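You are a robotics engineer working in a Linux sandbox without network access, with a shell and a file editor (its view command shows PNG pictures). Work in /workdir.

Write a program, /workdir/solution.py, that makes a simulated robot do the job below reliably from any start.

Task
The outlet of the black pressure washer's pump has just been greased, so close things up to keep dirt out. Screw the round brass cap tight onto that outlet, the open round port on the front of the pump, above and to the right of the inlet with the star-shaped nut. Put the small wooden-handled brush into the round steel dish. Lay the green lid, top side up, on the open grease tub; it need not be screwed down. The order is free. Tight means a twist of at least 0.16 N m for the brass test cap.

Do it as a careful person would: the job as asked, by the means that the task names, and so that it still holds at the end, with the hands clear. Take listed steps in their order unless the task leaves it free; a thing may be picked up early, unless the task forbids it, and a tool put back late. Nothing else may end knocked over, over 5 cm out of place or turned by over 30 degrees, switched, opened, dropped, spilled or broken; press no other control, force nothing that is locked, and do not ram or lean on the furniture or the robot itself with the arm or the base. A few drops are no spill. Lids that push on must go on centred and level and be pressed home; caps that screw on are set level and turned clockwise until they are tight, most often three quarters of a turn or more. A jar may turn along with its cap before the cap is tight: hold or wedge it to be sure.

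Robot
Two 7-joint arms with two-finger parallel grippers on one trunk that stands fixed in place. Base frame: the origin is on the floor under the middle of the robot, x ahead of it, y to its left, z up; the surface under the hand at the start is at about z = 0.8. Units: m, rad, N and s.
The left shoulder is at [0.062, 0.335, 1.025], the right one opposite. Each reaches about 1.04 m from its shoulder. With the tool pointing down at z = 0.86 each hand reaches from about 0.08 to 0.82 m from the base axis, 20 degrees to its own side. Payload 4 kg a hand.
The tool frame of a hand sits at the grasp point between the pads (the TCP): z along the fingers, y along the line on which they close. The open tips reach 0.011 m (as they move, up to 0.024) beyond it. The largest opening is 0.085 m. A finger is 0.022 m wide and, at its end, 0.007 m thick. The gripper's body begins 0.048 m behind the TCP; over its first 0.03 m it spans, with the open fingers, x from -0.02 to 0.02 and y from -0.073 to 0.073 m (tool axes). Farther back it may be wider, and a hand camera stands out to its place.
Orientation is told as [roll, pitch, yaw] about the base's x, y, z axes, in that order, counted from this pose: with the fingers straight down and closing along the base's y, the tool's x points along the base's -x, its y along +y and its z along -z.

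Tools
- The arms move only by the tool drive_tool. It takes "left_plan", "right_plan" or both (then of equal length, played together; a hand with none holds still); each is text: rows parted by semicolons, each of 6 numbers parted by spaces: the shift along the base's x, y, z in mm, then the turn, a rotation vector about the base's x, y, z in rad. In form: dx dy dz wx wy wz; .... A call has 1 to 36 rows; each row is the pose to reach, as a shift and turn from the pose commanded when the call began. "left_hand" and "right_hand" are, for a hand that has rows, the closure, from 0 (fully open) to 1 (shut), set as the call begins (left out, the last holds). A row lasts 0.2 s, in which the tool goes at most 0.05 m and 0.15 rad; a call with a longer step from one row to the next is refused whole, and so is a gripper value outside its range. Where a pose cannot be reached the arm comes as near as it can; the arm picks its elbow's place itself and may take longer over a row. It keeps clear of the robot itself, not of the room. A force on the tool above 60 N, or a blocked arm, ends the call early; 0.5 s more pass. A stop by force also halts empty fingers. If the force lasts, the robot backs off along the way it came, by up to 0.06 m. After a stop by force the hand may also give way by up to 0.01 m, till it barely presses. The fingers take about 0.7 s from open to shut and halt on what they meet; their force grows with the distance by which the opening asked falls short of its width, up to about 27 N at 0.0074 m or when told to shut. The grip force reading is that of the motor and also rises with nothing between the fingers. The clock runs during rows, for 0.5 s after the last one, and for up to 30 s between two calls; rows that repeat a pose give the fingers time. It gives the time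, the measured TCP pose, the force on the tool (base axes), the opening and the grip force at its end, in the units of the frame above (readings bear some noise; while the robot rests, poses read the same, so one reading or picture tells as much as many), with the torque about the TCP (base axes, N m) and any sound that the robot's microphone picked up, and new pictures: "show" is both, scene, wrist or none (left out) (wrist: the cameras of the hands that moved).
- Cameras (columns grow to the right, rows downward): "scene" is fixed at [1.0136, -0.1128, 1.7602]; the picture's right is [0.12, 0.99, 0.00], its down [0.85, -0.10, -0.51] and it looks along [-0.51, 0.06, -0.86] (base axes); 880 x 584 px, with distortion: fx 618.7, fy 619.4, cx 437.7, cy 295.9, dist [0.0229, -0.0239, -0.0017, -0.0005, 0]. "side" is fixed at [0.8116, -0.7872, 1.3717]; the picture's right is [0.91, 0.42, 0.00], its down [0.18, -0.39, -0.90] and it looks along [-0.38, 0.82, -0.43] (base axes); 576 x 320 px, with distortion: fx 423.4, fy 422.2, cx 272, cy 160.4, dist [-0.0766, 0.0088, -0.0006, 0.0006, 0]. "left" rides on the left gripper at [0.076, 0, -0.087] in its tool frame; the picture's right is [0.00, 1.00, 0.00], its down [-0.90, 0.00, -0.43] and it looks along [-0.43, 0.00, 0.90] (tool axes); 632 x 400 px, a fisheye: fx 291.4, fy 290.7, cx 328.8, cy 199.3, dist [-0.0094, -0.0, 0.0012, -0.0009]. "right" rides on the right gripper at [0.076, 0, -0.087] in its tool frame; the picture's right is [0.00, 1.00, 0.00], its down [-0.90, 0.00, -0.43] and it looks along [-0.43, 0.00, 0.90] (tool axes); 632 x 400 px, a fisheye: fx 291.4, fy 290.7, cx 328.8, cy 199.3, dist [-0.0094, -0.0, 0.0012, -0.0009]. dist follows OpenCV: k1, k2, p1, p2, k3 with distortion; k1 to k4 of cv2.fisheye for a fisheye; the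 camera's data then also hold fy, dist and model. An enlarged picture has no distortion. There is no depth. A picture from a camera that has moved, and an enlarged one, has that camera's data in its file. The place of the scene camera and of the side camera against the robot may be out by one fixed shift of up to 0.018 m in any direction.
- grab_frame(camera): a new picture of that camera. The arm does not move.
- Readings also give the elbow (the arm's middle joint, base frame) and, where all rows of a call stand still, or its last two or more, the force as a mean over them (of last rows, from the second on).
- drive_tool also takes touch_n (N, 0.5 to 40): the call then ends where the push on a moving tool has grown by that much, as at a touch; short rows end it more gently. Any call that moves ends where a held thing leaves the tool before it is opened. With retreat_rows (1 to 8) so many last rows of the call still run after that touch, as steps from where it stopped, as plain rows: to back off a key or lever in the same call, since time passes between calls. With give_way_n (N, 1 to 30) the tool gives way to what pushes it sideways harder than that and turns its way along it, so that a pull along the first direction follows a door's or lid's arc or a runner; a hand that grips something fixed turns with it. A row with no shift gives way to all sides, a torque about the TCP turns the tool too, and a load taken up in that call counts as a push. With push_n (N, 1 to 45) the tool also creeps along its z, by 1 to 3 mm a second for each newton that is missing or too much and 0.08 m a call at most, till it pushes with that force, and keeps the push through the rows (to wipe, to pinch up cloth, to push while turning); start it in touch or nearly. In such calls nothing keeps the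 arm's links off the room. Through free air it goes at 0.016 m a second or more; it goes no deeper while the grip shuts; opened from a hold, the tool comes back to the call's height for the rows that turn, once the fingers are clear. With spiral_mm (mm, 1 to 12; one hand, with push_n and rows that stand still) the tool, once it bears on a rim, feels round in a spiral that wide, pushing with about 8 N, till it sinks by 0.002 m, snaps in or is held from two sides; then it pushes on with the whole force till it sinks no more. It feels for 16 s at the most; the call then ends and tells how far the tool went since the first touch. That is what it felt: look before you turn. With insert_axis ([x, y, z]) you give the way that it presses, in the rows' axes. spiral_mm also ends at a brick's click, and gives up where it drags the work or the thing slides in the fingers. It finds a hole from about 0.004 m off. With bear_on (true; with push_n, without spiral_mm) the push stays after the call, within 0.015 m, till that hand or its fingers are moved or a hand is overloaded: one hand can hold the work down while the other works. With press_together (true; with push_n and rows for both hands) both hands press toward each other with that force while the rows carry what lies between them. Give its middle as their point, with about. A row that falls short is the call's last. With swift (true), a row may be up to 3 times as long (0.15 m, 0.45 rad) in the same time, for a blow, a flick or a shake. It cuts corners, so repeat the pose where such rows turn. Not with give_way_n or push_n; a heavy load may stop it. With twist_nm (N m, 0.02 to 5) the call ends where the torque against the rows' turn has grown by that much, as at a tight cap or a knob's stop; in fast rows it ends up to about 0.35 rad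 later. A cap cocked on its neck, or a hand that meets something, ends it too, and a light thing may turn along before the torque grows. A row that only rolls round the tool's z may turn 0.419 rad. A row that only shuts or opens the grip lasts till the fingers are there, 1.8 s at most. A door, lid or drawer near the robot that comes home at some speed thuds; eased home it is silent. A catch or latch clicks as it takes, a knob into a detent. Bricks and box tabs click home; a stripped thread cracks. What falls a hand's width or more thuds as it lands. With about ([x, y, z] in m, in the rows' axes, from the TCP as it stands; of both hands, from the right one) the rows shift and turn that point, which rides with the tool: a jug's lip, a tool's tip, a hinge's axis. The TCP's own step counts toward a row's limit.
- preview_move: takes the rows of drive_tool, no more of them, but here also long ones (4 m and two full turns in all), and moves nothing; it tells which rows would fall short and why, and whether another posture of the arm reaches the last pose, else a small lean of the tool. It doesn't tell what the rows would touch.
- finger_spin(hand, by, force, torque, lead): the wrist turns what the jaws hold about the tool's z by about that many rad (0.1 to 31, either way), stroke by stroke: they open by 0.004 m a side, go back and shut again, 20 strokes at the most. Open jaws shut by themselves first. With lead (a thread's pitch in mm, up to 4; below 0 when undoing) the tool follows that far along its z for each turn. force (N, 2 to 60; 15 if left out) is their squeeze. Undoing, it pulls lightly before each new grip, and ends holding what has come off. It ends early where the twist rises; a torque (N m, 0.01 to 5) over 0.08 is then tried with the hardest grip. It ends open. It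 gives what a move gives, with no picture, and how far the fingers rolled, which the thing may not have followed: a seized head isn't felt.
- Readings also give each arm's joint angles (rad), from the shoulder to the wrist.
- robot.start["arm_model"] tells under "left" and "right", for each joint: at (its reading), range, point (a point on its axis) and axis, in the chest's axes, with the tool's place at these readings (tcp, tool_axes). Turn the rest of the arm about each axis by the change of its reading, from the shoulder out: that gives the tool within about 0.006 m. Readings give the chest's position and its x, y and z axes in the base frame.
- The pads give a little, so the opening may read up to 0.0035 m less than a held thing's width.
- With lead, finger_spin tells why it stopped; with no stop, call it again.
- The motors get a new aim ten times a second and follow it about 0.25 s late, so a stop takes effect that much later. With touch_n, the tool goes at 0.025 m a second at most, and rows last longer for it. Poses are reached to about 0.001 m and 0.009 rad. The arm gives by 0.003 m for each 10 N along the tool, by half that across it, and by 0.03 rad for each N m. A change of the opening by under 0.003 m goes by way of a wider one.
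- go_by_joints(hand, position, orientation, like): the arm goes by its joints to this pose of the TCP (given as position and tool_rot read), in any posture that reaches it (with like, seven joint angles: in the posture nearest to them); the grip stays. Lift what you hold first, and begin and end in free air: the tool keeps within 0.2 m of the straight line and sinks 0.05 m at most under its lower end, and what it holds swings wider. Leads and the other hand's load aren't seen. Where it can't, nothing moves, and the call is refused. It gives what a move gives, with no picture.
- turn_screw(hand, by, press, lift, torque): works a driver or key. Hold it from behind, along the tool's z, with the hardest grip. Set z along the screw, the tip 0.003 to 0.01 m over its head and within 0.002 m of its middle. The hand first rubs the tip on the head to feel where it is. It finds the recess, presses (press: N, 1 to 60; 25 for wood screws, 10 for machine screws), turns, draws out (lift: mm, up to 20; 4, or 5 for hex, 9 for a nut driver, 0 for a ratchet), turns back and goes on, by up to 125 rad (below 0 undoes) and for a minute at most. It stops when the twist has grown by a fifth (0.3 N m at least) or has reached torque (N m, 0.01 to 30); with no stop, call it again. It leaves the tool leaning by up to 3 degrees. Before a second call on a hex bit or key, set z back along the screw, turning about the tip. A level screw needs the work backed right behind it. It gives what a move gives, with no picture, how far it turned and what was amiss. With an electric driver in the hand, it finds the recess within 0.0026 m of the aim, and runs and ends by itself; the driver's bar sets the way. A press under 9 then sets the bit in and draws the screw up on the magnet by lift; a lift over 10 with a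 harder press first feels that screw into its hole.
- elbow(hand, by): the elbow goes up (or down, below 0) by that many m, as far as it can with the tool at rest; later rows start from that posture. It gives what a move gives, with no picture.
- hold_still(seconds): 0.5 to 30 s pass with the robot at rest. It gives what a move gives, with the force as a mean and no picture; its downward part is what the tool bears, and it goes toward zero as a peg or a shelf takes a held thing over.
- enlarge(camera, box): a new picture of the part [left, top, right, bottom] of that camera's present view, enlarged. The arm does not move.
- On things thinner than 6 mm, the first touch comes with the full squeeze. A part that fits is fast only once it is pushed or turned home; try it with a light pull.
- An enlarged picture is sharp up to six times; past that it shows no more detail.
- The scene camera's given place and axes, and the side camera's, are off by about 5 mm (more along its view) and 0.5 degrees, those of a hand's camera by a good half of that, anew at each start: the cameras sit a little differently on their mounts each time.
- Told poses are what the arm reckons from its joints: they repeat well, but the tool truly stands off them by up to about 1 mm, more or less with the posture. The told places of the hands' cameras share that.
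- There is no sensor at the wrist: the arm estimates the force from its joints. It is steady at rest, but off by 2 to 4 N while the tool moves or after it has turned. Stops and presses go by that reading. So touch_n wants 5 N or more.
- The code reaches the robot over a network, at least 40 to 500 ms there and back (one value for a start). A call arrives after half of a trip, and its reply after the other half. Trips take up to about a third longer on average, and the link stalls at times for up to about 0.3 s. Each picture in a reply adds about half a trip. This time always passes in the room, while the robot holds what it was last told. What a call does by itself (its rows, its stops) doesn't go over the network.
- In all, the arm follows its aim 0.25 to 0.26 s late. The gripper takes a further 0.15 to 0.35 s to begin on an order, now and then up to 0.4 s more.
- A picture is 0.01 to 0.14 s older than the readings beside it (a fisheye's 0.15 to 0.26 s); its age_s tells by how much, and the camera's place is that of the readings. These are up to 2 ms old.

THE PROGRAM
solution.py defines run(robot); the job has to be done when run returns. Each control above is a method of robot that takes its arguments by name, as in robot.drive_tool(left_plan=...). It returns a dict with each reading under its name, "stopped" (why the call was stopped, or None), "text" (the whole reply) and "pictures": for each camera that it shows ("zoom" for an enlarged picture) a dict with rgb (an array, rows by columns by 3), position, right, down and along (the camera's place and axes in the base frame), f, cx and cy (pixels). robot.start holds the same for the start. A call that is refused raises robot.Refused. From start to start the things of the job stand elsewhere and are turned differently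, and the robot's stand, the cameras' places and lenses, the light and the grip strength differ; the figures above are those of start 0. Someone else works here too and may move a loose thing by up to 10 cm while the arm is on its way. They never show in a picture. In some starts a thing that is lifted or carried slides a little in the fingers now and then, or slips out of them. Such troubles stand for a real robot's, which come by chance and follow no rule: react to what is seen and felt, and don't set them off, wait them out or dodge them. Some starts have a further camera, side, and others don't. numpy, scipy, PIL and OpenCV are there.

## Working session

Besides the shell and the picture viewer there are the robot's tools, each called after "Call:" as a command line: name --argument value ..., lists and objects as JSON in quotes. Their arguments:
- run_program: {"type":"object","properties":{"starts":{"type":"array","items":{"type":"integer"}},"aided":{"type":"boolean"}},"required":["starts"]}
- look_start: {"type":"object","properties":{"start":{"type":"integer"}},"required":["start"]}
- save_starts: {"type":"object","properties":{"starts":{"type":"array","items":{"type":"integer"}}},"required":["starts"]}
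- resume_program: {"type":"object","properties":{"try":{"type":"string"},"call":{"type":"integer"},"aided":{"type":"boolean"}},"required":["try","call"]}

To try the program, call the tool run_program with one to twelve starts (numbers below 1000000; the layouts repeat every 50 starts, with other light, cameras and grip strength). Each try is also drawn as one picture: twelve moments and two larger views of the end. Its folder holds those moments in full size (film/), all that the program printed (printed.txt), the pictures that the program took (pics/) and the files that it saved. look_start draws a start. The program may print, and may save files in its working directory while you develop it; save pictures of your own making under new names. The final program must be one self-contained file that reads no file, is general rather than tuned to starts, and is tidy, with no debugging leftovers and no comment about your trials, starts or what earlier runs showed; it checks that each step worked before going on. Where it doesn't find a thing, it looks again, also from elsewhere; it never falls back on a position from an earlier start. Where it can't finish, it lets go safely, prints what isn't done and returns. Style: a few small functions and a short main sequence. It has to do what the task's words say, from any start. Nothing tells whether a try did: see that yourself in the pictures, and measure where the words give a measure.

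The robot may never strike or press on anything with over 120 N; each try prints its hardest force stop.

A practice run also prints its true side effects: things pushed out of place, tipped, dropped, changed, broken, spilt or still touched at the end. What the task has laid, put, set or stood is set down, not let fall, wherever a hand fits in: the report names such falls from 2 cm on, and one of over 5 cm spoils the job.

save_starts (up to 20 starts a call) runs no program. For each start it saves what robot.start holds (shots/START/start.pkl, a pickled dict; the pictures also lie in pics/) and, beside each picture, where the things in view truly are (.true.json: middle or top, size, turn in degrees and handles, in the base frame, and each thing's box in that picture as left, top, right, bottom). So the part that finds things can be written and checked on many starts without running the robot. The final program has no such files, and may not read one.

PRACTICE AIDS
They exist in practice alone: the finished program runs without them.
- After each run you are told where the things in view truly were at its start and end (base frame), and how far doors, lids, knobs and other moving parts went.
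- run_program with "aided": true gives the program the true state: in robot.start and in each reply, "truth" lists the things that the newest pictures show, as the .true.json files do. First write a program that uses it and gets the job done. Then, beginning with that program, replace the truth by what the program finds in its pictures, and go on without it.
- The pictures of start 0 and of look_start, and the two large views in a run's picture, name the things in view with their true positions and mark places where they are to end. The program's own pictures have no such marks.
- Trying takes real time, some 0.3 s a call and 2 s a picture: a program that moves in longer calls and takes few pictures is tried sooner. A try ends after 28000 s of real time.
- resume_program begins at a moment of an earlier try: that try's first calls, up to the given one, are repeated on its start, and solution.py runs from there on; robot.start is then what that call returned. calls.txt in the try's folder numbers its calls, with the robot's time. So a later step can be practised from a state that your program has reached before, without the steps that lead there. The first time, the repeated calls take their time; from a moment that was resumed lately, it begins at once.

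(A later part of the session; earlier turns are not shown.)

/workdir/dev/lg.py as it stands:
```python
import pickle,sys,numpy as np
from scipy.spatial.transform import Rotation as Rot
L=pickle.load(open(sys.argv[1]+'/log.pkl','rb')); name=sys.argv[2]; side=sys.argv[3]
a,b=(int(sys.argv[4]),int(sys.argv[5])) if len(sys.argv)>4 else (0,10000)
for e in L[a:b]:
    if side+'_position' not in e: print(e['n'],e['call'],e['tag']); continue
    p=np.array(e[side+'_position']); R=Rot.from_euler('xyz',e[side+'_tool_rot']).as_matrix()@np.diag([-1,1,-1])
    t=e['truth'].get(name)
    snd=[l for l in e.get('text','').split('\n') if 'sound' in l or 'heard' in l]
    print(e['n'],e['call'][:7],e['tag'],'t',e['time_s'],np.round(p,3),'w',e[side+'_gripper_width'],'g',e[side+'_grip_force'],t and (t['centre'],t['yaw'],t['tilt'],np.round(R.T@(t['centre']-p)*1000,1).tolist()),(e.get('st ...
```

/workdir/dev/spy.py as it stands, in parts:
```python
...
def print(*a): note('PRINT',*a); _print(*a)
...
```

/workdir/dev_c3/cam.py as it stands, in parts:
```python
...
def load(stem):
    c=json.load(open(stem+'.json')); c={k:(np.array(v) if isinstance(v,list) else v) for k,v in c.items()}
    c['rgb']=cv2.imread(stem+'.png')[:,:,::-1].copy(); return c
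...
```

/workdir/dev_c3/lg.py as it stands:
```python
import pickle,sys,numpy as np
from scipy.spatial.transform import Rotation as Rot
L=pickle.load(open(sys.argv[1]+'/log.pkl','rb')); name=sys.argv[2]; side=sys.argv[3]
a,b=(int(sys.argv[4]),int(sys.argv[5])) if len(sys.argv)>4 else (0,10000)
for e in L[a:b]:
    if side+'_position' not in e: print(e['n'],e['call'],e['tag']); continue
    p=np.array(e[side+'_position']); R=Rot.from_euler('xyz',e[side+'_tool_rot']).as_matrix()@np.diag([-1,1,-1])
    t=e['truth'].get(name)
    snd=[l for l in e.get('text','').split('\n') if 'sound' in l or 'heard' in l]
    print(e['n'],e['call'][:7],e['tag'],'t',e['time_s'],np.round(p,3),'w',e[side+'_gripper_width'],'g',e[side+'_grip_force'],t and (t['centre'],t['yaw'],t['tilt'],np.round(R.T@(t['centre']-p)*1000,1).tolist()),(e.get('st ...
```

Call:
run_program --starts '[2,4,5,9,10,11,13,14,16,31,32,35]' --aided true

```text
start 2: the program ran to its end; ended at 453 s after 131 calls; force stops 0; side effects: none; picture: runs/021_start2/film.png
truly, at the start (base frame, m): small grease brush middle [0.536, -0.135, 0.804], turned 82.0 degrees; parts dish top [0.4, -0.397, 0.814], turned 43.0 degrees; pressure washer middle [0.774, -0.125, 0.929], turned -90.0 degrees; lid of the grease tub middle [0.428, 0.29, 0.805], turned -49.0 degrees; tub of silicone grease middle [0.64, 0.164, 0.82], turned 32.0 degrees; brass test cap middle [0.42, -0.02, 0.809], turned -90.0 degrees; hose nipple for the inlet middle [0.535, 0.23, 0.821], turned -90.0 degrees; steel parts dish middle [0.4, -0.397, 0.821], turned 43.0 degrees
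truly, at the end (base frame, m): small grease brush middle [0.398, -0.405, 0.833], turned 75.0 degrees; parts dish top [0.4, -0.397, 0.814], turned 43.0 degrees; pressure washer middle [0.774, -0.125, 0.929], turned -90.0 degrees; lid of the grease tub middle [0.639, 0.169, 0.839], turned -34.0 degrees; tub of silicone grease middle [0.639, 0.169, 0.82], turned 32.0 degrees; steel parts dish middle [0.4, -0.397, 0.821], turned 43.0 degrees; cotton-tipped drying swab middle [0.6, -0.525, 0.804], turned -90.0 degrees; washer switch middle [0.684, -0.222, 0.929], turned to 0.0 degrees (shut 0.0, open 90.0); hose nipple for the inlet middle [0.535, 0.23, 0.821], turned -90.0 degrees; blue rag middle [0.642, 0.396, 0.804], its own corners [[0.505, 0.496, 0.803], [0.546, 0.26, 0.804], [0.779, 0.301, 0.803], [0.743, 0.53, 0.803]], 100% lying open; motor fan middle [0.774, -0.301, 0.918], turned to -0.0 degrees (shut 0.0, open 360.0)
truly, parts that move: washer switch turns from 0 (shut) to 90 (open) degrees: 0 at the start, 0 to 0 on the way, 0 at the end; motor fan turns from 0 (shut) to 360 (open) degrees: 0 at the start, 0 to 0 on the way, -0 at the end; washer hood turns from 0 (shut) to 100 (open) degrees: -0 at the start, -0 to -0 on the way, -0 at the end; pressure knob turns from 0 (shut) to 270 (open) degrees: 0 at the start, 0 to 0 on the way, 0 at the end; inlet swivel nut turns from 0 (shut) to 360 (open) degrees: -0 at the start, -0 to -0 on the way, 0 at the end; upper middle drawer of the work bench slides from 0 (shut) to 360 (open) mm: 0 at the start, 0 to 0 on the way, 0 at the end; upper right drawer of the work bench slides from 0 (shut) to 360 (open) mm: 0 at the start, 0 to 0 on the way, 0 at the end; lower right drawer of the work bench slides from 0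 (shut) to 360 (open) mm: 0 at the start, 0 to 0 on the way, 0 at the end
All done.

start 4: the program ran to its end; ended at 400 s after 128 calls; force stops 0; side effects: none; picture: runs/021_start4/film.png
truly, at the start (base frame, m): small grease brush middle [0.536, -0.185, 0.804], turned 82.0 degrees; parts dish top [0.421, -0.453, 0.814], turned 98.0 degrees; pressure washer middle [0.774, -0.175, 0.929], turned -90.0 degrees; lid of the grease tub middle [0.454, 0.281, 0.805], turned -69.0 degrees; tub of silicone grease middle [0.623, 0.124, 0.82], turned 104.0 degrees; brass test cap middle [0.42, -0.07, 0.809], turned -90.0 degrees; hose nipple for the inlet middle [0.535, 0.18, 0.821], turned -90.0 degrees; pressure knob middle [0.766, -0.038, 1.031], turned to 0.0 degrees (shut 0.0, open 270.0)
truly, at the end (base frame, m): small grease brush middle [0.42, -0.461, 0.833], turned 75.0 degrees; parts dish top [0.421, -0.453, 0.814], turned 98.0 degrees; pressure washer middle [0.774, -0.175, 0.929], turned -90.0 degrees; lid of the grease tub middle [0.621, 0.125, 0.839], turned -54.0 degrees; tub of silicone grease middle [0.621, 0.125, 0.82], turned 105.0 degrees; steel parts dish middle [0.421, -0.453, 0.821], turned 98.0 degrees; washer switch middle [0.684, -0.272, 0.929], turned to 0.0 degrees (shut 0.0, open 90.0); cotton-tipped drying swab middle [0.6, -0.575, 0.804], turned -90.0 degrees; blue rag middle [0.642, 0.346, 0.804], its own corners [[0.505, 0.446, 0.803], [0.546, 0.21, 0.804], [0.779, 0.251, 0.803], [0.743, 0.48, 0.803]], 100% lying open; hose nipple for the inlet middle [0.535, 0.18, 0.821], turned -90.0 degrees; washer hood middle [0.76, -0.195, 1.023], turned to -0.0 degrees (shut 0.0, open 100.0); bent steel pick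 middle [0.617, -0.192, 0.805], turned 86.0 degrees
truly, parts that move: pressure knob turns from 0 (shut) to 270 (open) degrees: 0 at the start, 0 to 0 on the way, 0 at the end; washer switch turns from 0 (shut) to 90 (open) degrees: 0 at the start, 0 to 0 on the way, 0 at the end; washer hood turns from 0 (shut) to 100 (open) degrees: -0 at the start, -0 to -0 on the way, -0 at the end; inlet swivel nut turns from 0 (shut) to 360 (open) degrees: -0 at the start, -0 to -0 on the way, 0 at the end; upper middle drawer of the work bench slides from 0 (shut) to 360 (open) mm: 0 at the start, 0 to 0 on the way, 0 at the end; upper right drawer of the work bench slides from 0 (shut) to 360 (open) mm: 0 at the start, 0 to 0 on the way, 0 at the end; upper left drawer of the work bench slides from 0 (shut) to 360 (open) mm: 0 at the start, 0 to 0 on the way, 0 at the end; release sleeve of the hose coupler slides from 0 (shut) to 5 (open) mm: -0 at the start, -0 to -0 on the way, -0 at the end
All done.

start 5: the program ran to its end; ended at 412 s after 126 calls; force stops 0; side effects: none; picture: runs/021_start5/film.png
truly, at the start (base frame, m): small grease brush middle [0.586, -0.185, 0.804], turned 82.0 degrees; parts dish top [0.399, -0.361, 0.814], turned -53.0 degrees; pressure washer middle [0.824, -0.175, 0.929], turned -90.0 degrees; lid of the grease tub middle [0.344, 0.298, 0.805], turned 24.0 degrees; tub of silicone grease middle [0.585, 0.093, 0.82], turned -114.0 degrees; steel parts dish middle [0.399, -0.361, 0.821], turned -53.0 degrees; brass test cap middle [0.47, -0.07, 0.809], turned -90.0 degrees
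truly, at the end (base frame, m): small grease brush middle [0.399, -0.37, 0.833], turned 90.0 degrees; parts dish top [0.399, -0.361, 0.814], turned -53.0 degrees; pressure washer middle [0.824, -0.175, 0.929], turned -90.0 degrees; lid of the grease tub middle [0.586, 0.092, 0.839], turned 98.0 degrees; tub of silicone grease middle [0.586, 0.092, 0.82], turned -113.0 degrees; steel parts dish middle [0.399, -0.361, 0.821], turned -53.0 degrees; washer switch middle [0.734, -0.272, 0.929], turned to 0.0 degrees (shut 0.0, open 90.0); cotton-tipped drying swab middle [0.65, -0.575, 0.804], turned -90.0 degrees; blue rag middle [0.692, 0.346, 0.804], its own corners [[0.555, 0.446, 0.803], [0.596, 0.21, 0.804], [0.829, 0.251, 0.803], [0.793, 0.48, 0.803]], 100% lying open
truly, parts that move: washer switch turns from 0 (shut) to 90 (open) degrees: 0 at the start, 0 to 0 on the way, 0 at the end; washer hood turns from 0 (shut) to 100 (open) degrees: -0 at the start, -0 to -0 on the way, -0 at the end; inlet swivel nut turns from 0 (shut) to 360 (open) degrees: -0 at the start, -0 to -0 on the way, 0 at the end; pressure knob turns from 0 (shut) to 270 (open) degrees: 0 at the start, 0 to 0 on the way, 0 at the end; upper middle drawer of the work bench slides from 0 (shut) to 360 (open) mm: 0 at the start, 0 to 0 on the way, 0 at the end; upper right drawer of the work bench slides from 0 (shut) to 360 (open) mm: 0 at the start, 0 to 0 on the way, 0 at the end; motor fan turns from 0 (shut) to 360 (open) degrees: 0 at the start, 0 to 0 on the way, -0 at the end; lower right drawer of the work bench slides from 0 (shut) to 360 (open) mm: 0 at the start, 0 to 0 on the way, 0 at the end
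All done.

start 9: the program ran to its end; ended at 435 s after 131 calls; force stops 0; side effects: none; picture: runs/021_start9/film.png
truly, at the start (base frame, m): small grease brush middle [0.636, -0.235, 0.804], turned 82.0 degrees; parts dish top [0.506, -0.286, 0.814], turned 107.0 degrees; pressure washer middle [0.874, -0.225, 0.929], turned -90.0 degrees; lid of the grease tub middle [0.465, 0.239, 0.805], turned -164.0 degrees; tub of silicone grease middle [0.39, 0.11, 0.82], turned 80.0 degrees; brass test cap middle [0.52, -0.12, 0.809], turned -90.0 degrees; steel parts dish middle [0.506, -0.286, 0.821], turned 107.0 degrees
truly, at the end (base frame, m): small grease brush middle [0.506, -0.295, 0.833], turned 90.0 degrees; parts dish top [0.506, -0.286, 0.814], turned 107.0 degrees; pressure washer middle [0.874, -0.225, 0.929], turned -90.0 degrees; lid of the grease tub middle [0.389, 0.111, 0.839], turned -164.0 degrees; tub of silicone grease middle [0.389, 0.111, 0.82], turned 82.0 degrees; steel parts dish middle [0.506, -0.286, 0.821], turned 107.0 degrees; washer switch middle [0.784, -0.322, 0.929], turned to 0.0 degrees (shut 0.0, open 90.0)
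truly, parts that move: washer switch turns from 0 (shut) to 90 (open) degrees: 0 at the start, 0 to 0 on the way, 0 at the end; upper middle drawer of the work bench slides from 0 (shut) to 360 (open) mm: 0 at the start, 0 to 0 on the way, 0 at the end; inlet swivel nut turns from 0 (shut) to 360 (open) degrees: -0 at the start, -0 to -0 on the way, 0 at the end; pressure knob turns from 0 (shut) to 270 (open) degrees: 0 at the start, 0 to 0 on the way, 0 at the end; washer hood turns from 0 (shut) to 100 (open) degrees: -0 at the start, -0 to -0 on the way, -0 at the end; motor fan turns from 0 (shut) to 360 (open) degrees: 0 at the start, 0 to 0 on the way, -0 at the end; lower middle drawer of the work bench slides from 0 (shut) to 360 (open) mm: 0 at the start, 0 to 0 on the way, 0 at the end; upper left drawer of the work bench slides from 0 (shut) to 360 (open) mm: 0 at the start, 0 to 0 on the way, 0 at the end
Trying again: the cap slipped out of the fingers
All done.

start 10: the program ran to its end; ended at 536 s after 195 calls; force stops 0; side effects: none; picture: runs/021_start10/film.png
truly, at the start (base frame, m): small grease brush middle [0.586, -0.185, 0.804], turned 82.0 degrees; parts dish top [0.411, -0.313, 0.814], turned -59.0 degrees; pressure washer middle [0.824, -0.175, 0.929], turned -90.0 degrees; lid of the grease tub middle [0.333, 0.284, 0.805], turned 18.0 degrees; tub of silicone grease middle [0.375, -0.089, 0.82], turned 36.0 degrees; brass test cap middle [0.47, -0.07, 0.809], turned -90.0 degrees; steel parts dish middle [0.411, -0.313, 0.821], turned -59.0 degrees
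truly, at the end (base frame, m): small grease brush middle [0.416, -0.32, 0.833], turned 120.0 degrees; parts dish top [0.411, -0.313, 0.814], turned -59.0 degrees; pressure washer middle [0.824, -0.175, 0.929], turned -90.0 degrees; lid of the grease tub middle [0.374, -0.09, 0.839], turned 13.0 degrees; tub of silicone grease middle [0.374, -0.09, 0.82], turned 36.0 degrees; steel parts dish middle [0.411, -0.313, 0.821], turned -59.0 degrees; washer switch middle [0.734, -0.272, 0.929], turned to 0.0 degrees (shut 0.0, open 90.0); cotton-tipped drying swab middle [0.65, -0.575, 0.804], turned -90.0 degrees
truly, parts that move: washer switch turns from 0 (shut) to 90 (open) degrees: 0 at the start, 0 to 0 on the way, 0 at the end; washer hood turns from 0 (shut) to 100 (open) degrees: -0 at the start, -0 to -0 on the way, -0 at the end; inlet swivel nut turns from 0 (shut) to 360 (open) degrees: -0 at the start, -0 to -0 on the way, 0 at the end; pressure knob turns from 0 (shut) to 270 (open) degrees: 0 at the start, 0 to 0 on the way, 0 at the end; upper middle drawer of the work bench slides from 0 (shut) to 360 (open) mm: 0 at the start, 0 to 0 on the way, 0 at the end; upper right drawer of the work bench slides from 0 (shut) to 360 (open) mm: 0 at the start, 0 to 0 on the way, 0 at the end; motor fan turns from 0 (shut) to 360 (open) degrees: 0 at the start, 0 to 0 on the way, -0 at the end; lower middle drawer of the work bench slides from 0 (shut) to 360 (open) mm: 0 at the start, 0 to 0 on the way, 0 at the end
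Trying again: the lid has been moved
Trying again: the brush slipped out of the fingers
All done.

start 11: the program ran to its end; ended at 618 s after 191 calls; force stops 0; side effects: none; picture: runs/021_start11/film.png
truly, at the start (base frame, m): small grease brush middle [0.636, -0.235, 0.804], turned 82.0 degrees; parts dish top [0.474, -0.477, 0.814], turned -39.0 degrees; pressure washer middle [0.874, -0.225, 0.929], turned -90.0 degrees; lid of the grease tub middle [0.601, -0.036, 0.805], turned -55.0 degrees; tub of silicone grease middle [0.525, 0.239, 0.82], turned -65.0 degrees; brass test cap middle [0.52, -0.12, 0.809], turned -90.0 degrees; hose nipple for the inlet middle [0.635, 0.13, 0.821], turned -90.0 degrees
truly, at the end (base frame, m): small grease brush middle [0.474, -0.486, 0.833], turned 90.0 degrees; parts dish top [0.474, -0.477, 0.814], turned -39.0 degrees; pressure washer middle [0.874, -0.225, 0.929], turned -90.0 degrees; lid of the grease tub middle [0.524, 0.238, 0.839], turned -56.0 degrees; tub of silicone grease middle [0.524, 0.238, 0.82], turned -65.0 degrees; steel parts dish middle [0.474, -0.477, 0.821], turned -39.0 degrees; washer switch middle [0.784, -0.322, 0.929], turned to 0.0 degrees (shut 0.0, open 90.0)
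truly, parts that move: washer switch turns from 0 (shut) to 90 (open) degrees: 0 at the start, 0 to 0 on the way, 0 at the end; inlet swivel nut turns from 0 (shut) to 360 (open) degrees: -0 at the start, -0 to -0 on the way, 0 at the end; upper middle drawer of the work bench slides from 0 (shut) to 360 (open) mm: 0 at the start, 0 to 0 on the way, 0 at the end; pressure knob turns from 0 (shut) to 270 (open) degrees: 0 at the start, 0 to 0 on the way, 0 at the end; washer hood turns from 0 (shut) to 100 (open) degrees: -0 at the start, -0 to -0 on the way, -0 at the end; upper right drawer of the work bench slides from 0 (shut) to 360 (open) mm: 0 at the start, 0 to 0 on the way, 0 at the end; lower right drawer of the work bench slides from 0 (shut) to 360 (open) mm: 0 at the start, 0 to 0 on the way, 0 at the end; motor fan turns from 0 (shut) to 360 (open) degrees: 0 at the start, 0 to 0 on the way, 0 at the end
Trying again: the cap slipped out of the fingers
All done.

start 13: the program ran to its end; ended at 410 s after 146 calls; force stops 0; side effects: none; picture: runs/021_start13/film.png
truly, at the start (base frame, m): small grease brush middle [0.586, -0.135, 0.804], turned 82.0 degrees; parts dish top [0.5, -0.293, 0.814], turned 1.0 degrees; pressure washer middle [0.824, -0.125, 0.929], turned -90.0 degrees; lid of the grease tub middle [0.343, 0.436, 0.805], turned 138.0 degrees; tub of silicone grease middle [0.503, -0.09, 0.82], turned 92.0 degrees; brass test cap middle [0.47, -0.02, 0.809], turned -90.0 degrees; steel parts dish middle [0.5, -0.293, 0.821], turned 1.0 degrees
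truly, at the end (base frame, m): small grease brush middle [0.5, -0.302, 0.833], turned 90.0 degrees; parts dish top [0.5, -0.293, 0.814], turned 1.0 degrees; pressure washer middle [0.824, -0.125, 0.929], turned -90.0 degrees; lid of the grease tub middle [0.504, -0.091, 0.839], turned 118.0 degrees; tub of silicone grease middle [0.504, -0.091, 0.82], turned 92.0 degrees; steel parts dish middle [0.5, -0.293, 0.821], turned 1.0 degrees; hose nipple for the inlet middle [0.585, 0.23, 0.821], turned -90.0 degrees; cotton-tipped drying swab middle [0.65, -0.525, 0.804], turned -90.0 degrees; washer switch middle [0.734, -0.222, 0.929], turned to 0.0 degrees (shut 0.0, open 90.0); blue rag middle [0.692, 0.396, 0.804], its own corners [[0.555, 0.496, 0.803], [0.596, 0.26, 0.804], [0.829, 0.301, 0.803], [0.793, 0.53, 0.803]], 100% lying open
truly, parts that move: washer switch turns from 0 (shut) to 90 (open) degrees: 0 at the start, 0 to 0 on the way, 0 at the end; washer hood turns from 0 (shut) to 100 (open) degrees: -0 at the start, -0 to -0 on the way, -0 at the end; pressure knob turns from 0 (shut) to 270 (open) degrees: 0 at the start, 0 to 0 on the way, 0 at the end; inlet swivel nut turns from 0 (shut) to 360 (open) degrees: -0 at the start, -0 to -0 on the way, -0 at the end; upper middle drawer of the work bench slides from 0 (shut) to 360 (open) mm: 0 at the start, 0 to 0 on the way, 0 at the end; motor fan turns from 0 (shut) to 360 (open) degrees: 0 at the start, 0 to 0 on the way, 0 at the end; upper right drawer of the work bench slides from 0 (shut) to 360 (open) mm: 0 at the start, 0 to 0 on the way, 0 at the end; upper left drawer of the work bench slides from 0 (shut) to 360 (open) mm: 0 at the start, 0 to 0 on the way, 0 at the end
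Trying again: the lid slipped out of the fingers
All done.

start 14: the program ran to its end; ended at 506 s after 161 calls; force stops 0; side effects: none; picture: runs/021_start14/film.png
truly, at the start (base frame, m): small grease brush middle [0.586, -0.135, 0.804], turned 82.0 degrees; parts dish top [0.445, -0.351, 0.814], turned -75.0 degrees; pressure washer middle [0.824, -0.125, 0.929], turned -90.0 degrees; lid of the grease tub middle [0.435, 0.344, 0.805], turned -145.0 degrees; tub of silicone grease middle [0.482, 0.188, 0.82], turned 49.0 degrees; brass test cap middle [0.47, -0.02, 0.809], turned -90.0 degrees; steel parts dish middle [0.445, -0.351, 0.821], turned -75.0 degrees
truly, at the end (base frame, m): small grease brush middle [0.444, -0.36, 0.833], turned 75.0 degrees; parts dish top [0.445, -0.351, 0.814], turned -75.0 degrees; pressure washer middle [0.824, -0.125, 0.929], turned -90.0 degrees; lid of the grease tub middle [0.483, 0.182, 0.839], turned -145.0 degrees; tub of silicone grease middle [0.483, 0.182, 0.82], turned 50.0 degrees; steel parts dish middle [0.445, -0.351, 0.821], turned -75.0 degrees; hose nipple for the inlet middle [0.585, 0.23, 0.821], turned -90.0 degrees; cotton-tipped drying swab middle [0.65, -0.525, 0.804], turned -90.0 degrees; washer switch middle [0.734, -0.222, 0.929], turned to 0.0 degrees (shut 0.0, open 90.0); blue rag middle [0.692, 0.396, 0.804], its own corners [[0.555, 0.496, 0.803], [0.596, 0.26, 0.804], [0.829, 0.301, 0.803], [0.793, 0.53, 0.803]], 100% lying open
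truly, parts that move: washer switch turns from 0 (shut) to 90 (open) degrees: 0 at the start, 0 to 0 on the way, 0 at the end; washer hood turns from 0 (shut) to 100 (open) degrees: -0 at the start, -0 to -0 on the way, -0 at the end; pressure knob turns from 0 (shut) to 270 (open) degrees: 0 at the start, 0 to 0 on the way, 0 at the end; inlet swivel nut turns from 0 (shut) to 360 (open) degrees: -0 at the start, -0 to -0 on the way, 0 at the end; upper middle drawer of the work bench slides from 0 (shut) to 360 (open) mm: 0 at the start, 0 to 0 on the way, 0 at the end; upper right drawer of the work bench slides from 0 (shut) to 360 (open) mm: 0 at the start, 0 to 0 on the way, 0 at the end; motor fan turns from 0 (shut) to 360 (open) degrees: 0 at the start, 0 to 0 on the way, -0 at the end; lower right drawer of the work bench slides from 0 (shut) to 360 (open) mm: 0 at the start, 0 to 0 on the way, 0 at the end
Trying again: the fingers touched something on their way to the lid
Trying again: the cap slipped out of the fingers
All done.

start 16: the program ran to its end; ended at 426 s after 134 calls; force stops 0; side effects: none; picture: runs/021_start16/film.png
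truly, at the start (base frame, m): small grease brush middle [0.586, -0.135, 0.804], turned 82.0 degrees; parts dish top [0.389, -0.382, 0.814], turned -14.0 degrees; pressure washer middle [0.824, -0.125, 0.929], turned -90.0 degrees; lid of the grease tub middle [0.338, 0.231, 0.805], turned -114.0 degrees; tub of silicone grease middle [0.355, -0.086, 0.82], turned -23.0 degrees; brass test cap middle [0.47, -0.02, 0.809], turned -90.0 degrees
truly, at the end (base frame, m): small grease brush middle [0.389, -0.391, 0.833], turned 90.0 degrees; parts dish top [0.389, -0.382, 0.814], turned -14.0 degrees; pressure washer middle [0.824, -0.125, 0.929], turned -90.0 degrees; lid of the grease tub middle [0.354, -0.087, 0.839], turned -84.0 degrees; tub of silicone grease middle [0.354, -0.087, 0.82], turned -23.0 degrees; steel parts dish middle [0.389, -0.382, 0.821], turned -14.0 degrees; hose nipple for the inlet middle [0.585, 0.23, 0.821], turned -90.0 degrees; cotton-tipped drying swab middle [0.65, -0.525, 0.804], turned -90.0 degrees; washer switch middle [0.734, -0.222, 0.929], turned to 0.0 degrees (shut 0.0, open 90.0); blue rag middle [0.692, 0.396, 0.804], its own corners [[0.555, 0.496, 0.803], [0.596, 0.26, 0.804], [0.829, 0.301, 0.803], [0.793, 0.53, 0.803]], 100% lying open
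truly, parts that move: washer switch turns from 0 (shut) to 90 (open) degrees: 0 at the start, 0 to 0 on the way, 0 at the end; washer hood turns from 0 (shut) to 100 (open) degrees: -0 at the start, -0 to -0 on the way, -0 at the end; pressure knob turns from 0 (shut) to 270 (open) degrees: 0 at the start, 0 to 0 on the way, 0 at the end; inlet swivel nut turns from 0 (shut) to 360 (open) degrees: -0 at the start, -0 to -0 on the way, 0 at the end; upper middle drawer of the work bench slides from 0 (shut) to 360 (open) mm: 0 at the start, 0 to 0 on the way, 0 at the end; upper right drawer of the work bench slides from 0 (shut) to 360 (open) mm: 0 at the start, 0 to 0 on the way, 0 at the end; lower right drawer of the work bench slides from 0 (shut) to 360 (open) mm: 0 at the start, 0 to 0 on the way, 0 at the end; motor fan turns from 0 (shut) to 360 (open) degrees: 0 at the start, 0 to 0 on the way, 0 at the end
Trying again: the fingers touched something on their way to the lid
All done.

start 31: the program ran to its end; ended at 528 s after 182 calls; force stops 0; side effects: none; picture: runs/021_start31/film.png
truly, at the start (base frame, m): small grease brush middle [0.636, -0.185, 0.804], turned 82.0 degrees; parts dish top [0.484, -0.2, 0.814], turned 96.0 degrees; pressure washer middle [0.874, -0.175, 0.929], turned -90.0 degrees; lid of the grease tub middle [0.444, 0.405, 0.805], turned -107.0 degrees; tub of silicone grease middle [0.568, 0.214, 0.82], turned -87.0 degrees; steel parts dish middle [0.484, -0.2, 0.821], turned 96.0 degrees; brass test cap middle [0.52, -0.07, 0.809], turned -90.0 degrees
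truly, at the end (base frame, m): small grease brush middle [0.486, -0.208, 0.833], turned 90.0 degrees; parts dish top [0.484, -0.2, 0.814], turned 96.0 degrees; pressure washer middle [0.874, -0.175, 0.929], turned -90.0 degrees; lid of the grease tub middle [0.566, 0.215, 0.839], turned -80.0 degrees; tub of silicone grease middle [0.566, 0.215, 0.82], turned -86.0 degrees; steel parts dish middle [0.484, -0.2, 0.821], turned 96.0 degrees
truly, parts that move: washer switch turns from 0 (shut) to 90 (open) degrees: 0 at the start, 0 to 0 on the way, 0 at the end; washer hood turns from 0 (shut) to 100 (open) degrees: -0 at the start, -0 to -0 on the way, -0 at the end; upper middle drawer of the work bench slides from 0 (shut) to 360 (open) mm: 0 at the start, 0 to 0 on the way, 0 at the end; inlet swivel nut turns from 0 (shut) to 360 (open) degrees: -0 at the start, -0 to -0 on the way, -0 at the end; pressure knob turns from 0 (shut) to 270 (open) degrees: 0 at the start, 0 to 0 on the way, 0 at the end; lower middle drawer of the work bench slides from 0 (shut) to 360 (open) mm: 0 at the start, 0 to 0 on the way, 0 at the end; motor fan turns from 0 (shut) to 360 (open) degrees: 0 at the start, 0 to 0 on the way, -0 at the end; upper left drawer of the work bench slides from 0 (shut) to 360 (open) mm: 0 at the start, 0 to 0 on the way, 0 at the end
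Trying again: the fingers touched something on their way to the lid
Trying again: the lid has been moved
Trying again: the lid slipped out of the fingers
Trying again: the cap slipped out of the fingers
All done.

start 32: the program ran to its end; ended at 694 s after 248 calls; force stops 0; side effects: none; picture: runs/021_start32/film.png
truly, at the start (base frame, m): small grease brush middle [0.636, -0.235, 0.804], turned 82.0 degrees; parts dish top [0.573, -0.404, 0.814], turned 82.0 degrees; pressure washer middle [0.874, -0.225, 0.929], turned -90.0 degrees; lid of the grease tub middle [0.664, 0.015, 0.805], turned -12.0 degrees; tub of silicone grease middle [0.473, -0.004, 0.82], turned 152.0 degrees; brass test cap middle [0.52, -0.12, 0.809], turned -90.0 degrees; hose nipple for the inlet middle [0.635, 0.13, 0.821], turned -90.0 degrees
truly, at the end (base frame, m): small grease brush middle [0.572, -0.412, 0.833], turned 75.0 degrees; parts dish top [0.573, -0.404, 0.814], turned 82.0 degrees; pressure washer middle [0.874, -0.225, 0.929], turned -90.0 degrees; lid of the grease tub middle [0.474, -0.005, 0.839], turned -30.0 degrees; tub of silicone grease middle [0.474, -0.005, 0.82], turned 153.0 degrees; steel parts dish middle [0.573, -0.404, 0.821], turned 82.0 degrees; washer switch middle [0.784, -0.322, 0.929], turned to 0.0 degrees (shut 0.0, open 90.0)
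truly, parts that move: washer switch turns from 0 (shut) to 90 (open) degrees: 0 at the start, 0 to 0 on the way, 0 at the end; inlet swivel nut turns from 0 (shut) to 360 (open) degrees: -0 at the start, -0 to -0 on the way, 0 at the end; upper middle drawer of the work bench slides from 0 (shut) to 360 (open) mm: 0 at the start, 0 to 0 on the way, 0 at the end; pressure knob turns from 0 (shut) to 270 (open) degrees: 0 at the start, 0 to 0 on the way, 0 at the end; washer hood turns from 0 (shut) to 100 (open) degrees: -0 at the start, -0 to -0 on the way, -0 at the end; motor fan turns from 0 (shut) to 360 (open) degrees: 0 at the start, 0 to 0 on the way, -0 at the end; upper right drawer of the work bench slides from 0 (shut) to 360 (open) mm: 0 at the start, 0 to 0 on the way, 0 at the end; release sleeve of the hose coupler slides from 0 (shut) to 5 (open) mm: -0 at the start, -0 to -0 on the way, -0 at the end
Trying again: the lid slipped out of the fingers
Trying again: the brush has been moved
Trying again: the brush has been moved
Trying again: the fingers touched something on their way to the brush
All done.

start 35: the program ran to its end; ended at 508 s after 161 calls; force stops 0; side effects: none; picture: runs/021_start35/film.png
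truly, at the start (base frame, m): small grease brush middle [0.536, -0.185, 0.804], turned 82.0 degrees; parts dish top [0.421, -0.188, 0.814], turned 6.0 degrees; pressure washer middle [0.774, -0.175, 0.929], turned -90.0 degrees; lid of the grease tub middle [0.295, 0.374, 0.805], turned -172.0 degrees; tub of silicone grease middle [0.323, 0.089, 0.82], turned 86.0 degrees; steel parts dish middle [0.421, -0.188, 0.821], turned 6.0 degrees; brass test cap middle [0.42, -0.07, 0.809], turned -90.0 degrees; hose nipple for the inlet middle [0.535, 0.18, 0.821], turned -90.0 degrees; pressure knob middle [0.766, -0.038, 1.031], turned to 0.0 degrees (shut 0.0, open 270.0)
truly, at the end (base frame, m): small grease brush middle [0.421, -0.197, 0.833], turned 90.0 degrees; parts dish top [0.421, -0.188, 0.814], turned 6.0 degrees; pressure washer middle [0.774, -0.175, 0.929], turned -90.0 degrees; lid of the grease tub middle [0.323, 0.089, 0.839], turned -172.0 degrees; tub of silicone grease middle [0.323, 0.089, 0.82], turned 86.0 degrees; washer switch middle [0.684, -0.272, 0.929], turned to 0.0 degrees (shut 0.0, open 90.0); cotton-tipped drying swab middle [0.6, -0.575, 0.804], turned -90.0 degrees; steel parts dish middle [0.421, -0.188, 0.821], turned 6.0 degrees; blue rag middle [0.642, 0.346, 0.804], its own corners [[0.505, 0.446, 0.803], [0.546, 0.21, 0.804], [0.779, 0.251, 0.803], [0.743, 0.48, 0.803]], 100% lying open; motor fan middle [0.774, -0.351, 0.918], turned to 0.0 degrees (shut 0.0, open 360.0); hose nipple for the inlet middle [0.535, 0.18, 0.821], turned -90.0 degrees; washer hood middle [0.76, -0.195, 1.023], turned to -0.0 degrees (shut 0.0, open 100.0); bent steel pick middle [0.617, -0.192, 0.805], turned 86.0 degrees
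truly, parts that move: pressure knob turns from 0 (shut) to 270 (open) degrees: 0 at the start, 0 to 0 on the way, 0 at the end; washer switch turns from 0 (shut) to 90 (open) degrees: 0 at the start, 0 to 0 on the way, 0 at the end; motor fan turns from 0 (shut) to 360 (open) degrees: 0 at the start, 0 to 0 on the way, 0 at the end; washer hood turns from 0 (shut) to 100 (open) degrees: -0 at the start, -0 to -0 on the way, -0 at the end; inlet swivel nut turns from 0 (shut) to 360 (open) degrees: -0 at the start, -0 to -0 on the way, -0 at the end; upper middle drawer of the work bench slides from 0 (shut) to 360 (open) mm: 0 at the start, 0 to 0 on the way, 0 at the end; upper left drawer of the work bench slides from 0 (shut) to 360 (open) mm: 0 at the start, 0 to 0 on the way, 0 at the end; lower left drawer of the work bench slides from 0 (shut) to 360 (open) mm: 0 at the start, 0 to 0 on the way, 0 at the end
All done.
```

```bash
cd /workdir; cat > dev/chk.py <<'E'
import pickle,sys,glob,re,numpy as np
np.set_printoptions(precision=1,suppress=True,linewidth=200)
for run in sorted(glob.glob(sys.argv[1]),key=lambda r:(r[:8],int(r.split('start')[1].split('_')[0]))):
    L=pickle.load(open(run+'/log.pkl','rb')); F=pickle.load(open(run+'/fits.pkl','rb')); T={}
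    for e in L: T.update(e['truth'])
    c=lambda n:np.array(T[n]['centre'])
    spins=[(re.search(r'fingers rolled: (\S+)',e['text']).group(1),(e.get('stopped') or '')[:28]) for e in L if e['call']=='finger_spin']
    try: s='cap %s lid %s t%s brush %s'%((c('cap')-c('washer')-[-.074,.1235,.036])*1000,(c('lid')-c('tub'))*1000,T['lid']['tilt'],(c('brush')-c('dish'))*1000)
    except KeyError: s=''
    print(run[5:],len(L),s,spins)
    if len(sys.argv)>2:
        for f in F:
            p=f['pose']
            if f['who'] in('calibrate',) or (f['who']=='look_at_outlet' and f['name']=='cap' and p[2]<.05): continue
            e=None
            if f['truth'] is not None: e=(f['P']+f['R']@(p[0]+(0.0207*p[1] if f['name']=='brush' else 0))-f['truth'])*1000
            if p[2]<.45 or (e is not None and np.linalg.norm(e)>(20 if f['name']=='gauge' else 4)): print('      ',f['n'],f['who'],f['name'],'%.2f'%p[2],e)
        for l in open(run+'/notes.txt'):
            if re.search('PRINT|LEANT|ELBOW',l) and 'All done' not in l or ' stop ' in l and not re.search('lower/feel|press_in: stopped in row 3 \(\w+ hand\): it sank|thread/feel: stopped in row \d+ \(right hand\): the force|tighten: the twist',l): print('      ',l.strip()[:150])
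E
python dev/chk.py 'runs/021*' v
```

```text
021_start2 132 cap [ 3.  -0.5 -0. ] lid [ 0.  0. 19.] t0 brush [-2. -8. 12.] [('10.35', 'the twist at the wrist rose ')]
       85 pick cap 0.43 [-0.2 -0.8  0.7]
021_start4 129 cap [ 3.  -0.5 -0. ] lid [ 0.  0. 19.] t0 brush [-1. -8. 12.] [('10.35', 'the twist at the wrist rose ')]
021_start5 127 cap [ 3.  -0.5 -0. ] lid [ 0.  0. 19.] t0 brush [ 0. -9. 12.] [('10.35', 'the twist at the wrist rose ')]
021_start9 132 cap [ 2.  -0.5 -0. ] lid [ 0.  0. 19.] t0 brush [ 0. -9. 12.] [('10.35', 'the twist at the wrist rose ')]
       94 stop cap_outlet/start_thread/move: stopped in row 3 (right hand): the held thing left the tool; the commanded pose is now the measured one
       94 PRINT Trying again: the cap slipped out of the fingers
021_start10 196 cap [ 3.  -0.5 -0. ] lid [ 0.  0. 19.] t0 brush [ 5. -7. 12.] [('10.35', 'the twist at the wrist rose ')]
       31 pick lid 0.01 [-29.7  61.    0.7]
       38 find lid 0.13 [ 5.2 14.2 36. ]
       38 find lid 0.24 [ -0.1   6.2 -11.5]
       31 PRINT Trying again: the lid has been moved
       79 stop stow_brush/measure_below/travel/skirt/move: stopped in row 11 (right hand): the held thing left the tool; the commanded pose is now the measur
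       79 PRINT Trying again: the brush slipped out of the fingers
021_start11 192 cap [ 3.  -0.5 -0. ] lid [ 0.  0. 19.] t0 brush [ 0. -9. 12.] [('10.332', 'the twist at the wrist rose ')]
       103 stop cap_outlet/start_thread/travel/skirt/move: stopped in row 7 (right hand): the held thing left the tool; the commanded pose is now the measure
       103 PRINT Trying again: the cap slipped out of the fingers
021_start13 147 cap [ 3.  -0.5 -0. ] lid [ 0.  0. 19.] t0 brush [ 0. -9. 12.] [('10.332', 'the twist at the wrist rose ')]
       38 stop cover_tub/fetch/set_down/put/travel/skirt/move: stopped in row 12 (left hand): the held thing left the tool; the commanded pose is now the mea
       38 PRINT Trying again: the lid slipped out of the fingers
021_start14 162 cap [ 3.  -0.5 -0. ] lid [ 0.  0. 19.] t0 brush [-1. -9. 12.] [('10.332', 'the twist at the wrist rose ')]
       30 stop cover_tub/fetch/pick/feel: stopped in row 6 (left hand): the force on the tool changed by as much as was asked; the commanded pose now li
       30 PRINT Trying again: the fingers touched something on their way to the lid
       96 stop cap_outlet/start_thread/travel/skirt/move: stopped in row 6 (right hand): the held thing left the tool; the commanded pose is now the measured
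       96 PRINT Trying again: the cap slipped out of the fingers
021_start16 135 cap [ 3.  -0.5 -0. ] lid [ 0.  0. 19.] t0 brush [ 0. -9. 12.] [('10.332', 'the twist at the wrist rose ')]
       90 pick cap 0.42 [-0.4  0.1  0.8]
       30 stop cover_tub/fetch/pick/feel: stopped in row 27 (left hand): the force on the tool changed by as much as was asked; the commanded pose now l
       30 PRINT Trying again: the fingers touched something on their way to the lid
021_start31 183 cap [ 3.  -0.5 -0. ] lid [ 0.  0. 19.] t0 brush [ 2. -8. 12.] [('10.35', 'the twist at the wrist rose ')]
       37 find lid 0.25 [ 11.8 -22.9  27.4]
       37 find lid 0.29 [  9.  -15.1  23.5]
       40 pick lid 0.28 [ 14.7 -24.8  21.5]
       30 stop cover_tub/fetch/pick/feel: stopped in row 34 (left hand): the force on the tool changed by as much as was asked; the commanded pose now l
       30 PRINT Trying again: the fingers touched something on their way to the lid
       40 PRINT Trying again: the lid has been moved
       54 stop cover_tub/measure_below/travel/skirt/move: stopped in row 11 (left hand): the held thing left the tool; the commanded pose is now the measured
       54 PRINT Trying again: the lid slipped out of the fingers
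       145 stop cap_outlet/start_thread/move: stopped in row 3 (right hand): the held thing left the tool; the commanded pose is now the measured one
       145 PRINT Trying again: the cap slipped out of the fingers
021_start32 249 cap [ 3.  -0.5 -0. ] lid [ 0.  0. 19.] t0 brush [-1. -8. 12.] [('10.786', 'the twist at the wrist rose ')]
       113 pick brush 0.00 [-53.9  94.    0.9]
       120 find brush 0.39 [ 5.5 34.   6.7]
       120 find brush 0.54 [ 6.2 26.   1.9]
       123 pick brush 0.71 [ 5.6 16.   2.8]
       139 find brush 0.84 [ 3.7  0.8 -2.3]
       139 find brush 0.84 [ 3.7  0.8 -2.3]
       195 look_at_outlet outlet 0.76 [ 2.2 -2.3  4.6]
       210 look_at_load cap 0.67 [ 2.8 -2.3  5. ]
       219 look_at_outlet cap 0.65 [ 3.7 -2.1  4.4]
       226 look_at_outlet cap 0.62 [ 3.7 -2.2  4.6]
       243 look_at_outlet cap 0.64 [ 3.9 -1.7  5. ]
       55 stop cover_tub/fetch/pick/move: stopped in row 4 (left hand): the held thing left the tool; the commanded pose is now the measured one
       55 PRINT Trying again: the lid slipped out of the fingers
       77 ELBOW cover_tub/fetch/set_down/put/travel/lift_elbow
       113 PRINT Trying again: the brush has been moved
       123 PRINT Trying again: the brush has been moved
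       132 stop stow_brush/fetch/pick/feel: stopped in row 31 (right hand): the force on the tool changed by as much as was asked; the commanded pose now
       132 PRINT Trying again: the fingers touched something on their way to the brush
021_start35 162 cap [ 3.  -0.5 -0. ] lid [ 0.  0. 19.] t0 brush [ 0. -9. 12.] [('10.332', 'the twist at the wrist rose ')]/workdir/dev/chk.py:19: SyntaxWarning: invalid escape sequence '\('
  if re.search('PRINT|LEANT|ELBOW',l) and 'All done' not in l or ' stop ' in l and not re.search('lower/feel|press_in: stopped in row 3 \(\w+ hand\): it sank|thread/feel: stopped in row \d+ \(right hand\): the force|tighten: the twist',l): print('      ',l.strip()[:150])
```

```bash
cd /workdir; sed -i "s/not re.search('lower/not re.search(r'lower/" dev/chk.py; python dev/lg.py runs/021_start9 cap right 88 102 | cut -c1-200; python dev/lg.py runs/021_start31 cap right 139 152 | cut -c1-200; python - <<'E'
import pickle
L=pickle.load(open('/workdir/runs/021_start9/log.pkl','rb'))
for e in L[91:96]: print(e['n'],e['kw'],e['right_wrist_force'],e['text'].split('\n')[-3:])
E
```

```text
88 drive_t cap_outlet/start_thread/travel/skirt/move t 246.8 [ 0.754 -0.102  0.965] w 0.03 g 21.5 ([0.772, -0.101, 0.966], -46.0, 90, [-1.2, 0.4, 18.4]) 
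89 enlarge cap_outlet/start_thread/look_at_load/look
90 drive_t cap_outlet/start_thread/move t 250.0 [ 0.767 -0.102  0.963] w 0.03 g 21.7 ([0.786, -0.102, 0.965], -175.0, 91, [-2.1, -0.2, 18.7]) 
91 drive_t cap_outlet/start_thread/press_in t 268.2 [ 0.784 -0.102  0.962] w 0.03 g 22.0 ([0.8, -0.102, 0.965], -91.0, 90, [-2.2, -0.1, 16.3]) 
92 drive_t cap_outlet/start_thread t 272.6 [ 0.785 -0.1    0.965] w 0.03 g 21.4 ([0.801, -0.102, 0.965], -90.0, 90, [-1.0, 1.0, 16.3]) 
93 drive_t cap_outlet/start_thread/feel t 275.4 [ 0.779 -0.101  0.964] w 0.03 g 21.4 ([0.801, -0.102, 0.965], -90.0, 90, [-0.4, 1.1, 21.6]) 
94 drive_t cap_outlet/start_thread/move t 277.0 [ 0.756 -0.098  0.962] w 0.0 g 17.4 ([0.8, -0.102, 0.965], -90.0, 90, [-1.2, 4.7, 43.8]) stopped in row 3 (right hand): the held thing left the tool;
95 drive_t clear_hands t 278.6 [ 0.706 -0.097  0.963] w 0.0 g 17.5 ([0.8, -0.102, 0.965], -90.0, 90, [-1.8, 5.0, 93.5]) 
96 drive_t clear_hands/park/travel/move t 283.0 [ 0.656 -0.096  0.962] w 0.0 g 17.9 ([0.8, -0.102, 0.965], -90.0, 90, [-2.8, -5.7, 143.6]) 
97 drive_t clear_hands/park/travel/skirt/move t 287.2 [ 0.45 -0.08  0.95] w 0.0 g 17.5 ([0.8, -0.102, 0.965], -90.0, 90, [-147.3, 318.3, -15.3]) 
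98 drive_t clear_hands/park/travel/skirt/move t 291.2 [ 0.42  -0.441  1.15 ] w 0.0 g 17.5 None 
99 go_by_j clear_hands/park t 292.6 [ 0.42 -0.44  1.15] w 0.0 g 17.9 None 
100 drive_t cap_outlet/look_at_outlet/travel/skirt/move t 296.5 [ 0.45 -0.08  0.95] w 0.0 g 17.6 ([0.8, -0.102, 0.965], -90.0, 90, [-148.2, 318.4, -15.2]) 
101 drive_t cap_outlet/look_at_outlet/travel/skirt/move t 300.9 [ 0.75  -0.101  0.965] w 0.0852 g 0.0 ([0.8, -0.102, 0.965], -90.0, 90, [0.3, -1.2, 50.1]) 
139 drive_t cap_outlet/start_thread/travel/skirt/move t 362.4 [ 0.754 -0.052  0.964] w 0.03 g 23.8 ([0.77, -0.052, 0.964], -111.0, 90, [0.2, -0.3, 16.2]) 
140 enlarge cap_outlet/start_thread/look_at_load/look
141 drive_t cap_outlet/start_thread/move t 365.0 [ 0.77  -0.051  0.964] w 0.03 g 23.8 ([0.786, -0.052, 0.964], 176.0, 92, [-0.1, -0.6, 16.5]) 
142 drive_t cap_outlet/start_thread/press_in t 369.7 [ 0.784 -0.052  0.964] w 0.03 g 23.7 ([0.8, -0.052, 0.965], -90.0, 90, [-0.9, -0.3, 15.6]) stopped in row 3 (right hand): it sank and bears again, 
143 drive_t cap_outlet/start_thread t 373.9 [ 0.785 -0.051  0.964] w 0.03 g 23.9 ([0.801, -0.052, 0.965], -90.0, 90, [-0.0, 0.9, 16.2]) 
144 drive_t cap_outlet/start_thread/feel t 376.6 [ 0.78  -0.052  0.964] w 0.03 g 23.9 ([0.801, -0.052, 0.965], -90.0, 90, [1.2, 0.8, 21.0]) 
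145 drive_t cap_outlet/start_thread/move t 378.1 [ 0.758 -0.051  0.963] w 0.0 g 19.2 ([0.8, -0.052, 0.965], -90.0, 90, [0.9, 2.1, 41.5]) stopped in row 3 (right hand): the held thing left the tool;
146 drive_t clear_hands t 379.5 [ 0.708 -0.05   0.964] w 0.0 g 19.4 ([0.8, -0.052, 0.965], -90.0, 90, [1.1, 2.2, 91.8]) 
147 drive_t clear_hands/park/travel/move t 383.7 [ 0.659 -0.05   0.964] w 0.0 g 19.3 ([0.8, -0.052, 0.965], -90.0, 90, [-1.1, -1.2, 141.1]) 
148 drive_t clear_hands/park/travel/skirt/move t 387.8 [ 0.45 -0.08  0.95] w 0.0 g 19.5 ([0.8, -0.052, 0.965], -90.0, 90, [-101.2, 336.8, -14.5]) 
149 drive_t clear_hands/park/travel/skirt/move t 391.6 [ 0.42 -0.44  1.15] w 0.0 g 19.1 None 
150 go_by_j clear_hands/park t 392.5 [ 0.42 -0.44  1.15] w 0.0 g 19.4 None 
151 drive_t cap_outlet/look_at_outlet/travel/skirt/move t 396.4 [ 0.449 -0.08   0.95 ] w 0.0 g 18.9 ([0.8, -0.052, 0.965], -90.0, 90, [-102.2, 336.7, -16.7]) 
91 {'push_n': 10, 'spiral_mm': 4, 'insert_axis': [1.0, 0.0, 0.0]} [-7.2, 9.6, 5.1] ['the right tool went since the first touch: [0.002, 0.0001, -0.0002]', 'chest position: [-0.0002, -0.0, 1.0249]', 'chest axes: [[1.0, 0.0, 0.0003], [0.0, 1.0, 0.0], [-0.0003, 0.0, 1.0]]']
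92 {'push_n': 10, 'about': [0.018142897337781613, 0.001048066944062688, 0.0024746321632576986]} [-8.5, -4.4, 0.3] ["right joints allow a turn about the tool's z of: [2.269, -6.283]", 'chest position: [-0.0002, -0.0001, 1.0249]', 'chest axes: [[1.0, 0.0, 0.0003], [0.0, 1.0, 0.0001], [-0.0003, -0.0001, 1.0]]']
93 {'touch_n': 18} [13.3, 1.6, 1.2] ["right joints allow a turn about the tool's z of: [2.269, -6.283]", 'chest position: [0.0005, -0.0, 1.0249]', 'chest axes: [[1.0, 0.0, -0.0004], [0.0, 1.0, 0.0], [0.0004, 0.0, 1.0]]']
94 {} [0.6, 0.1, 1.0] ['chest position: [0.0001, -0.0, 1.0249]', 'chest axes: [[1.0, 0.0, 0.0], [0.0, 1.0, 0.0], [0.0, 0.0, 1.0]]', 'stopped in row 3 (right hand): the held thing left the tool; the commanded pose is now the measured one']
95 {} [-0.3, 4.2, -0.9] ["right joints allow a turn about the tool's z of: [2.269, -6.283]", 'chest position: [0.0001, -0.0, 1.0249]', 'chest axes: [[1.0, 0.0, 0.0], [0.0, 1.0, 0.0], [0.0, 0.0, 1.0]]']
```

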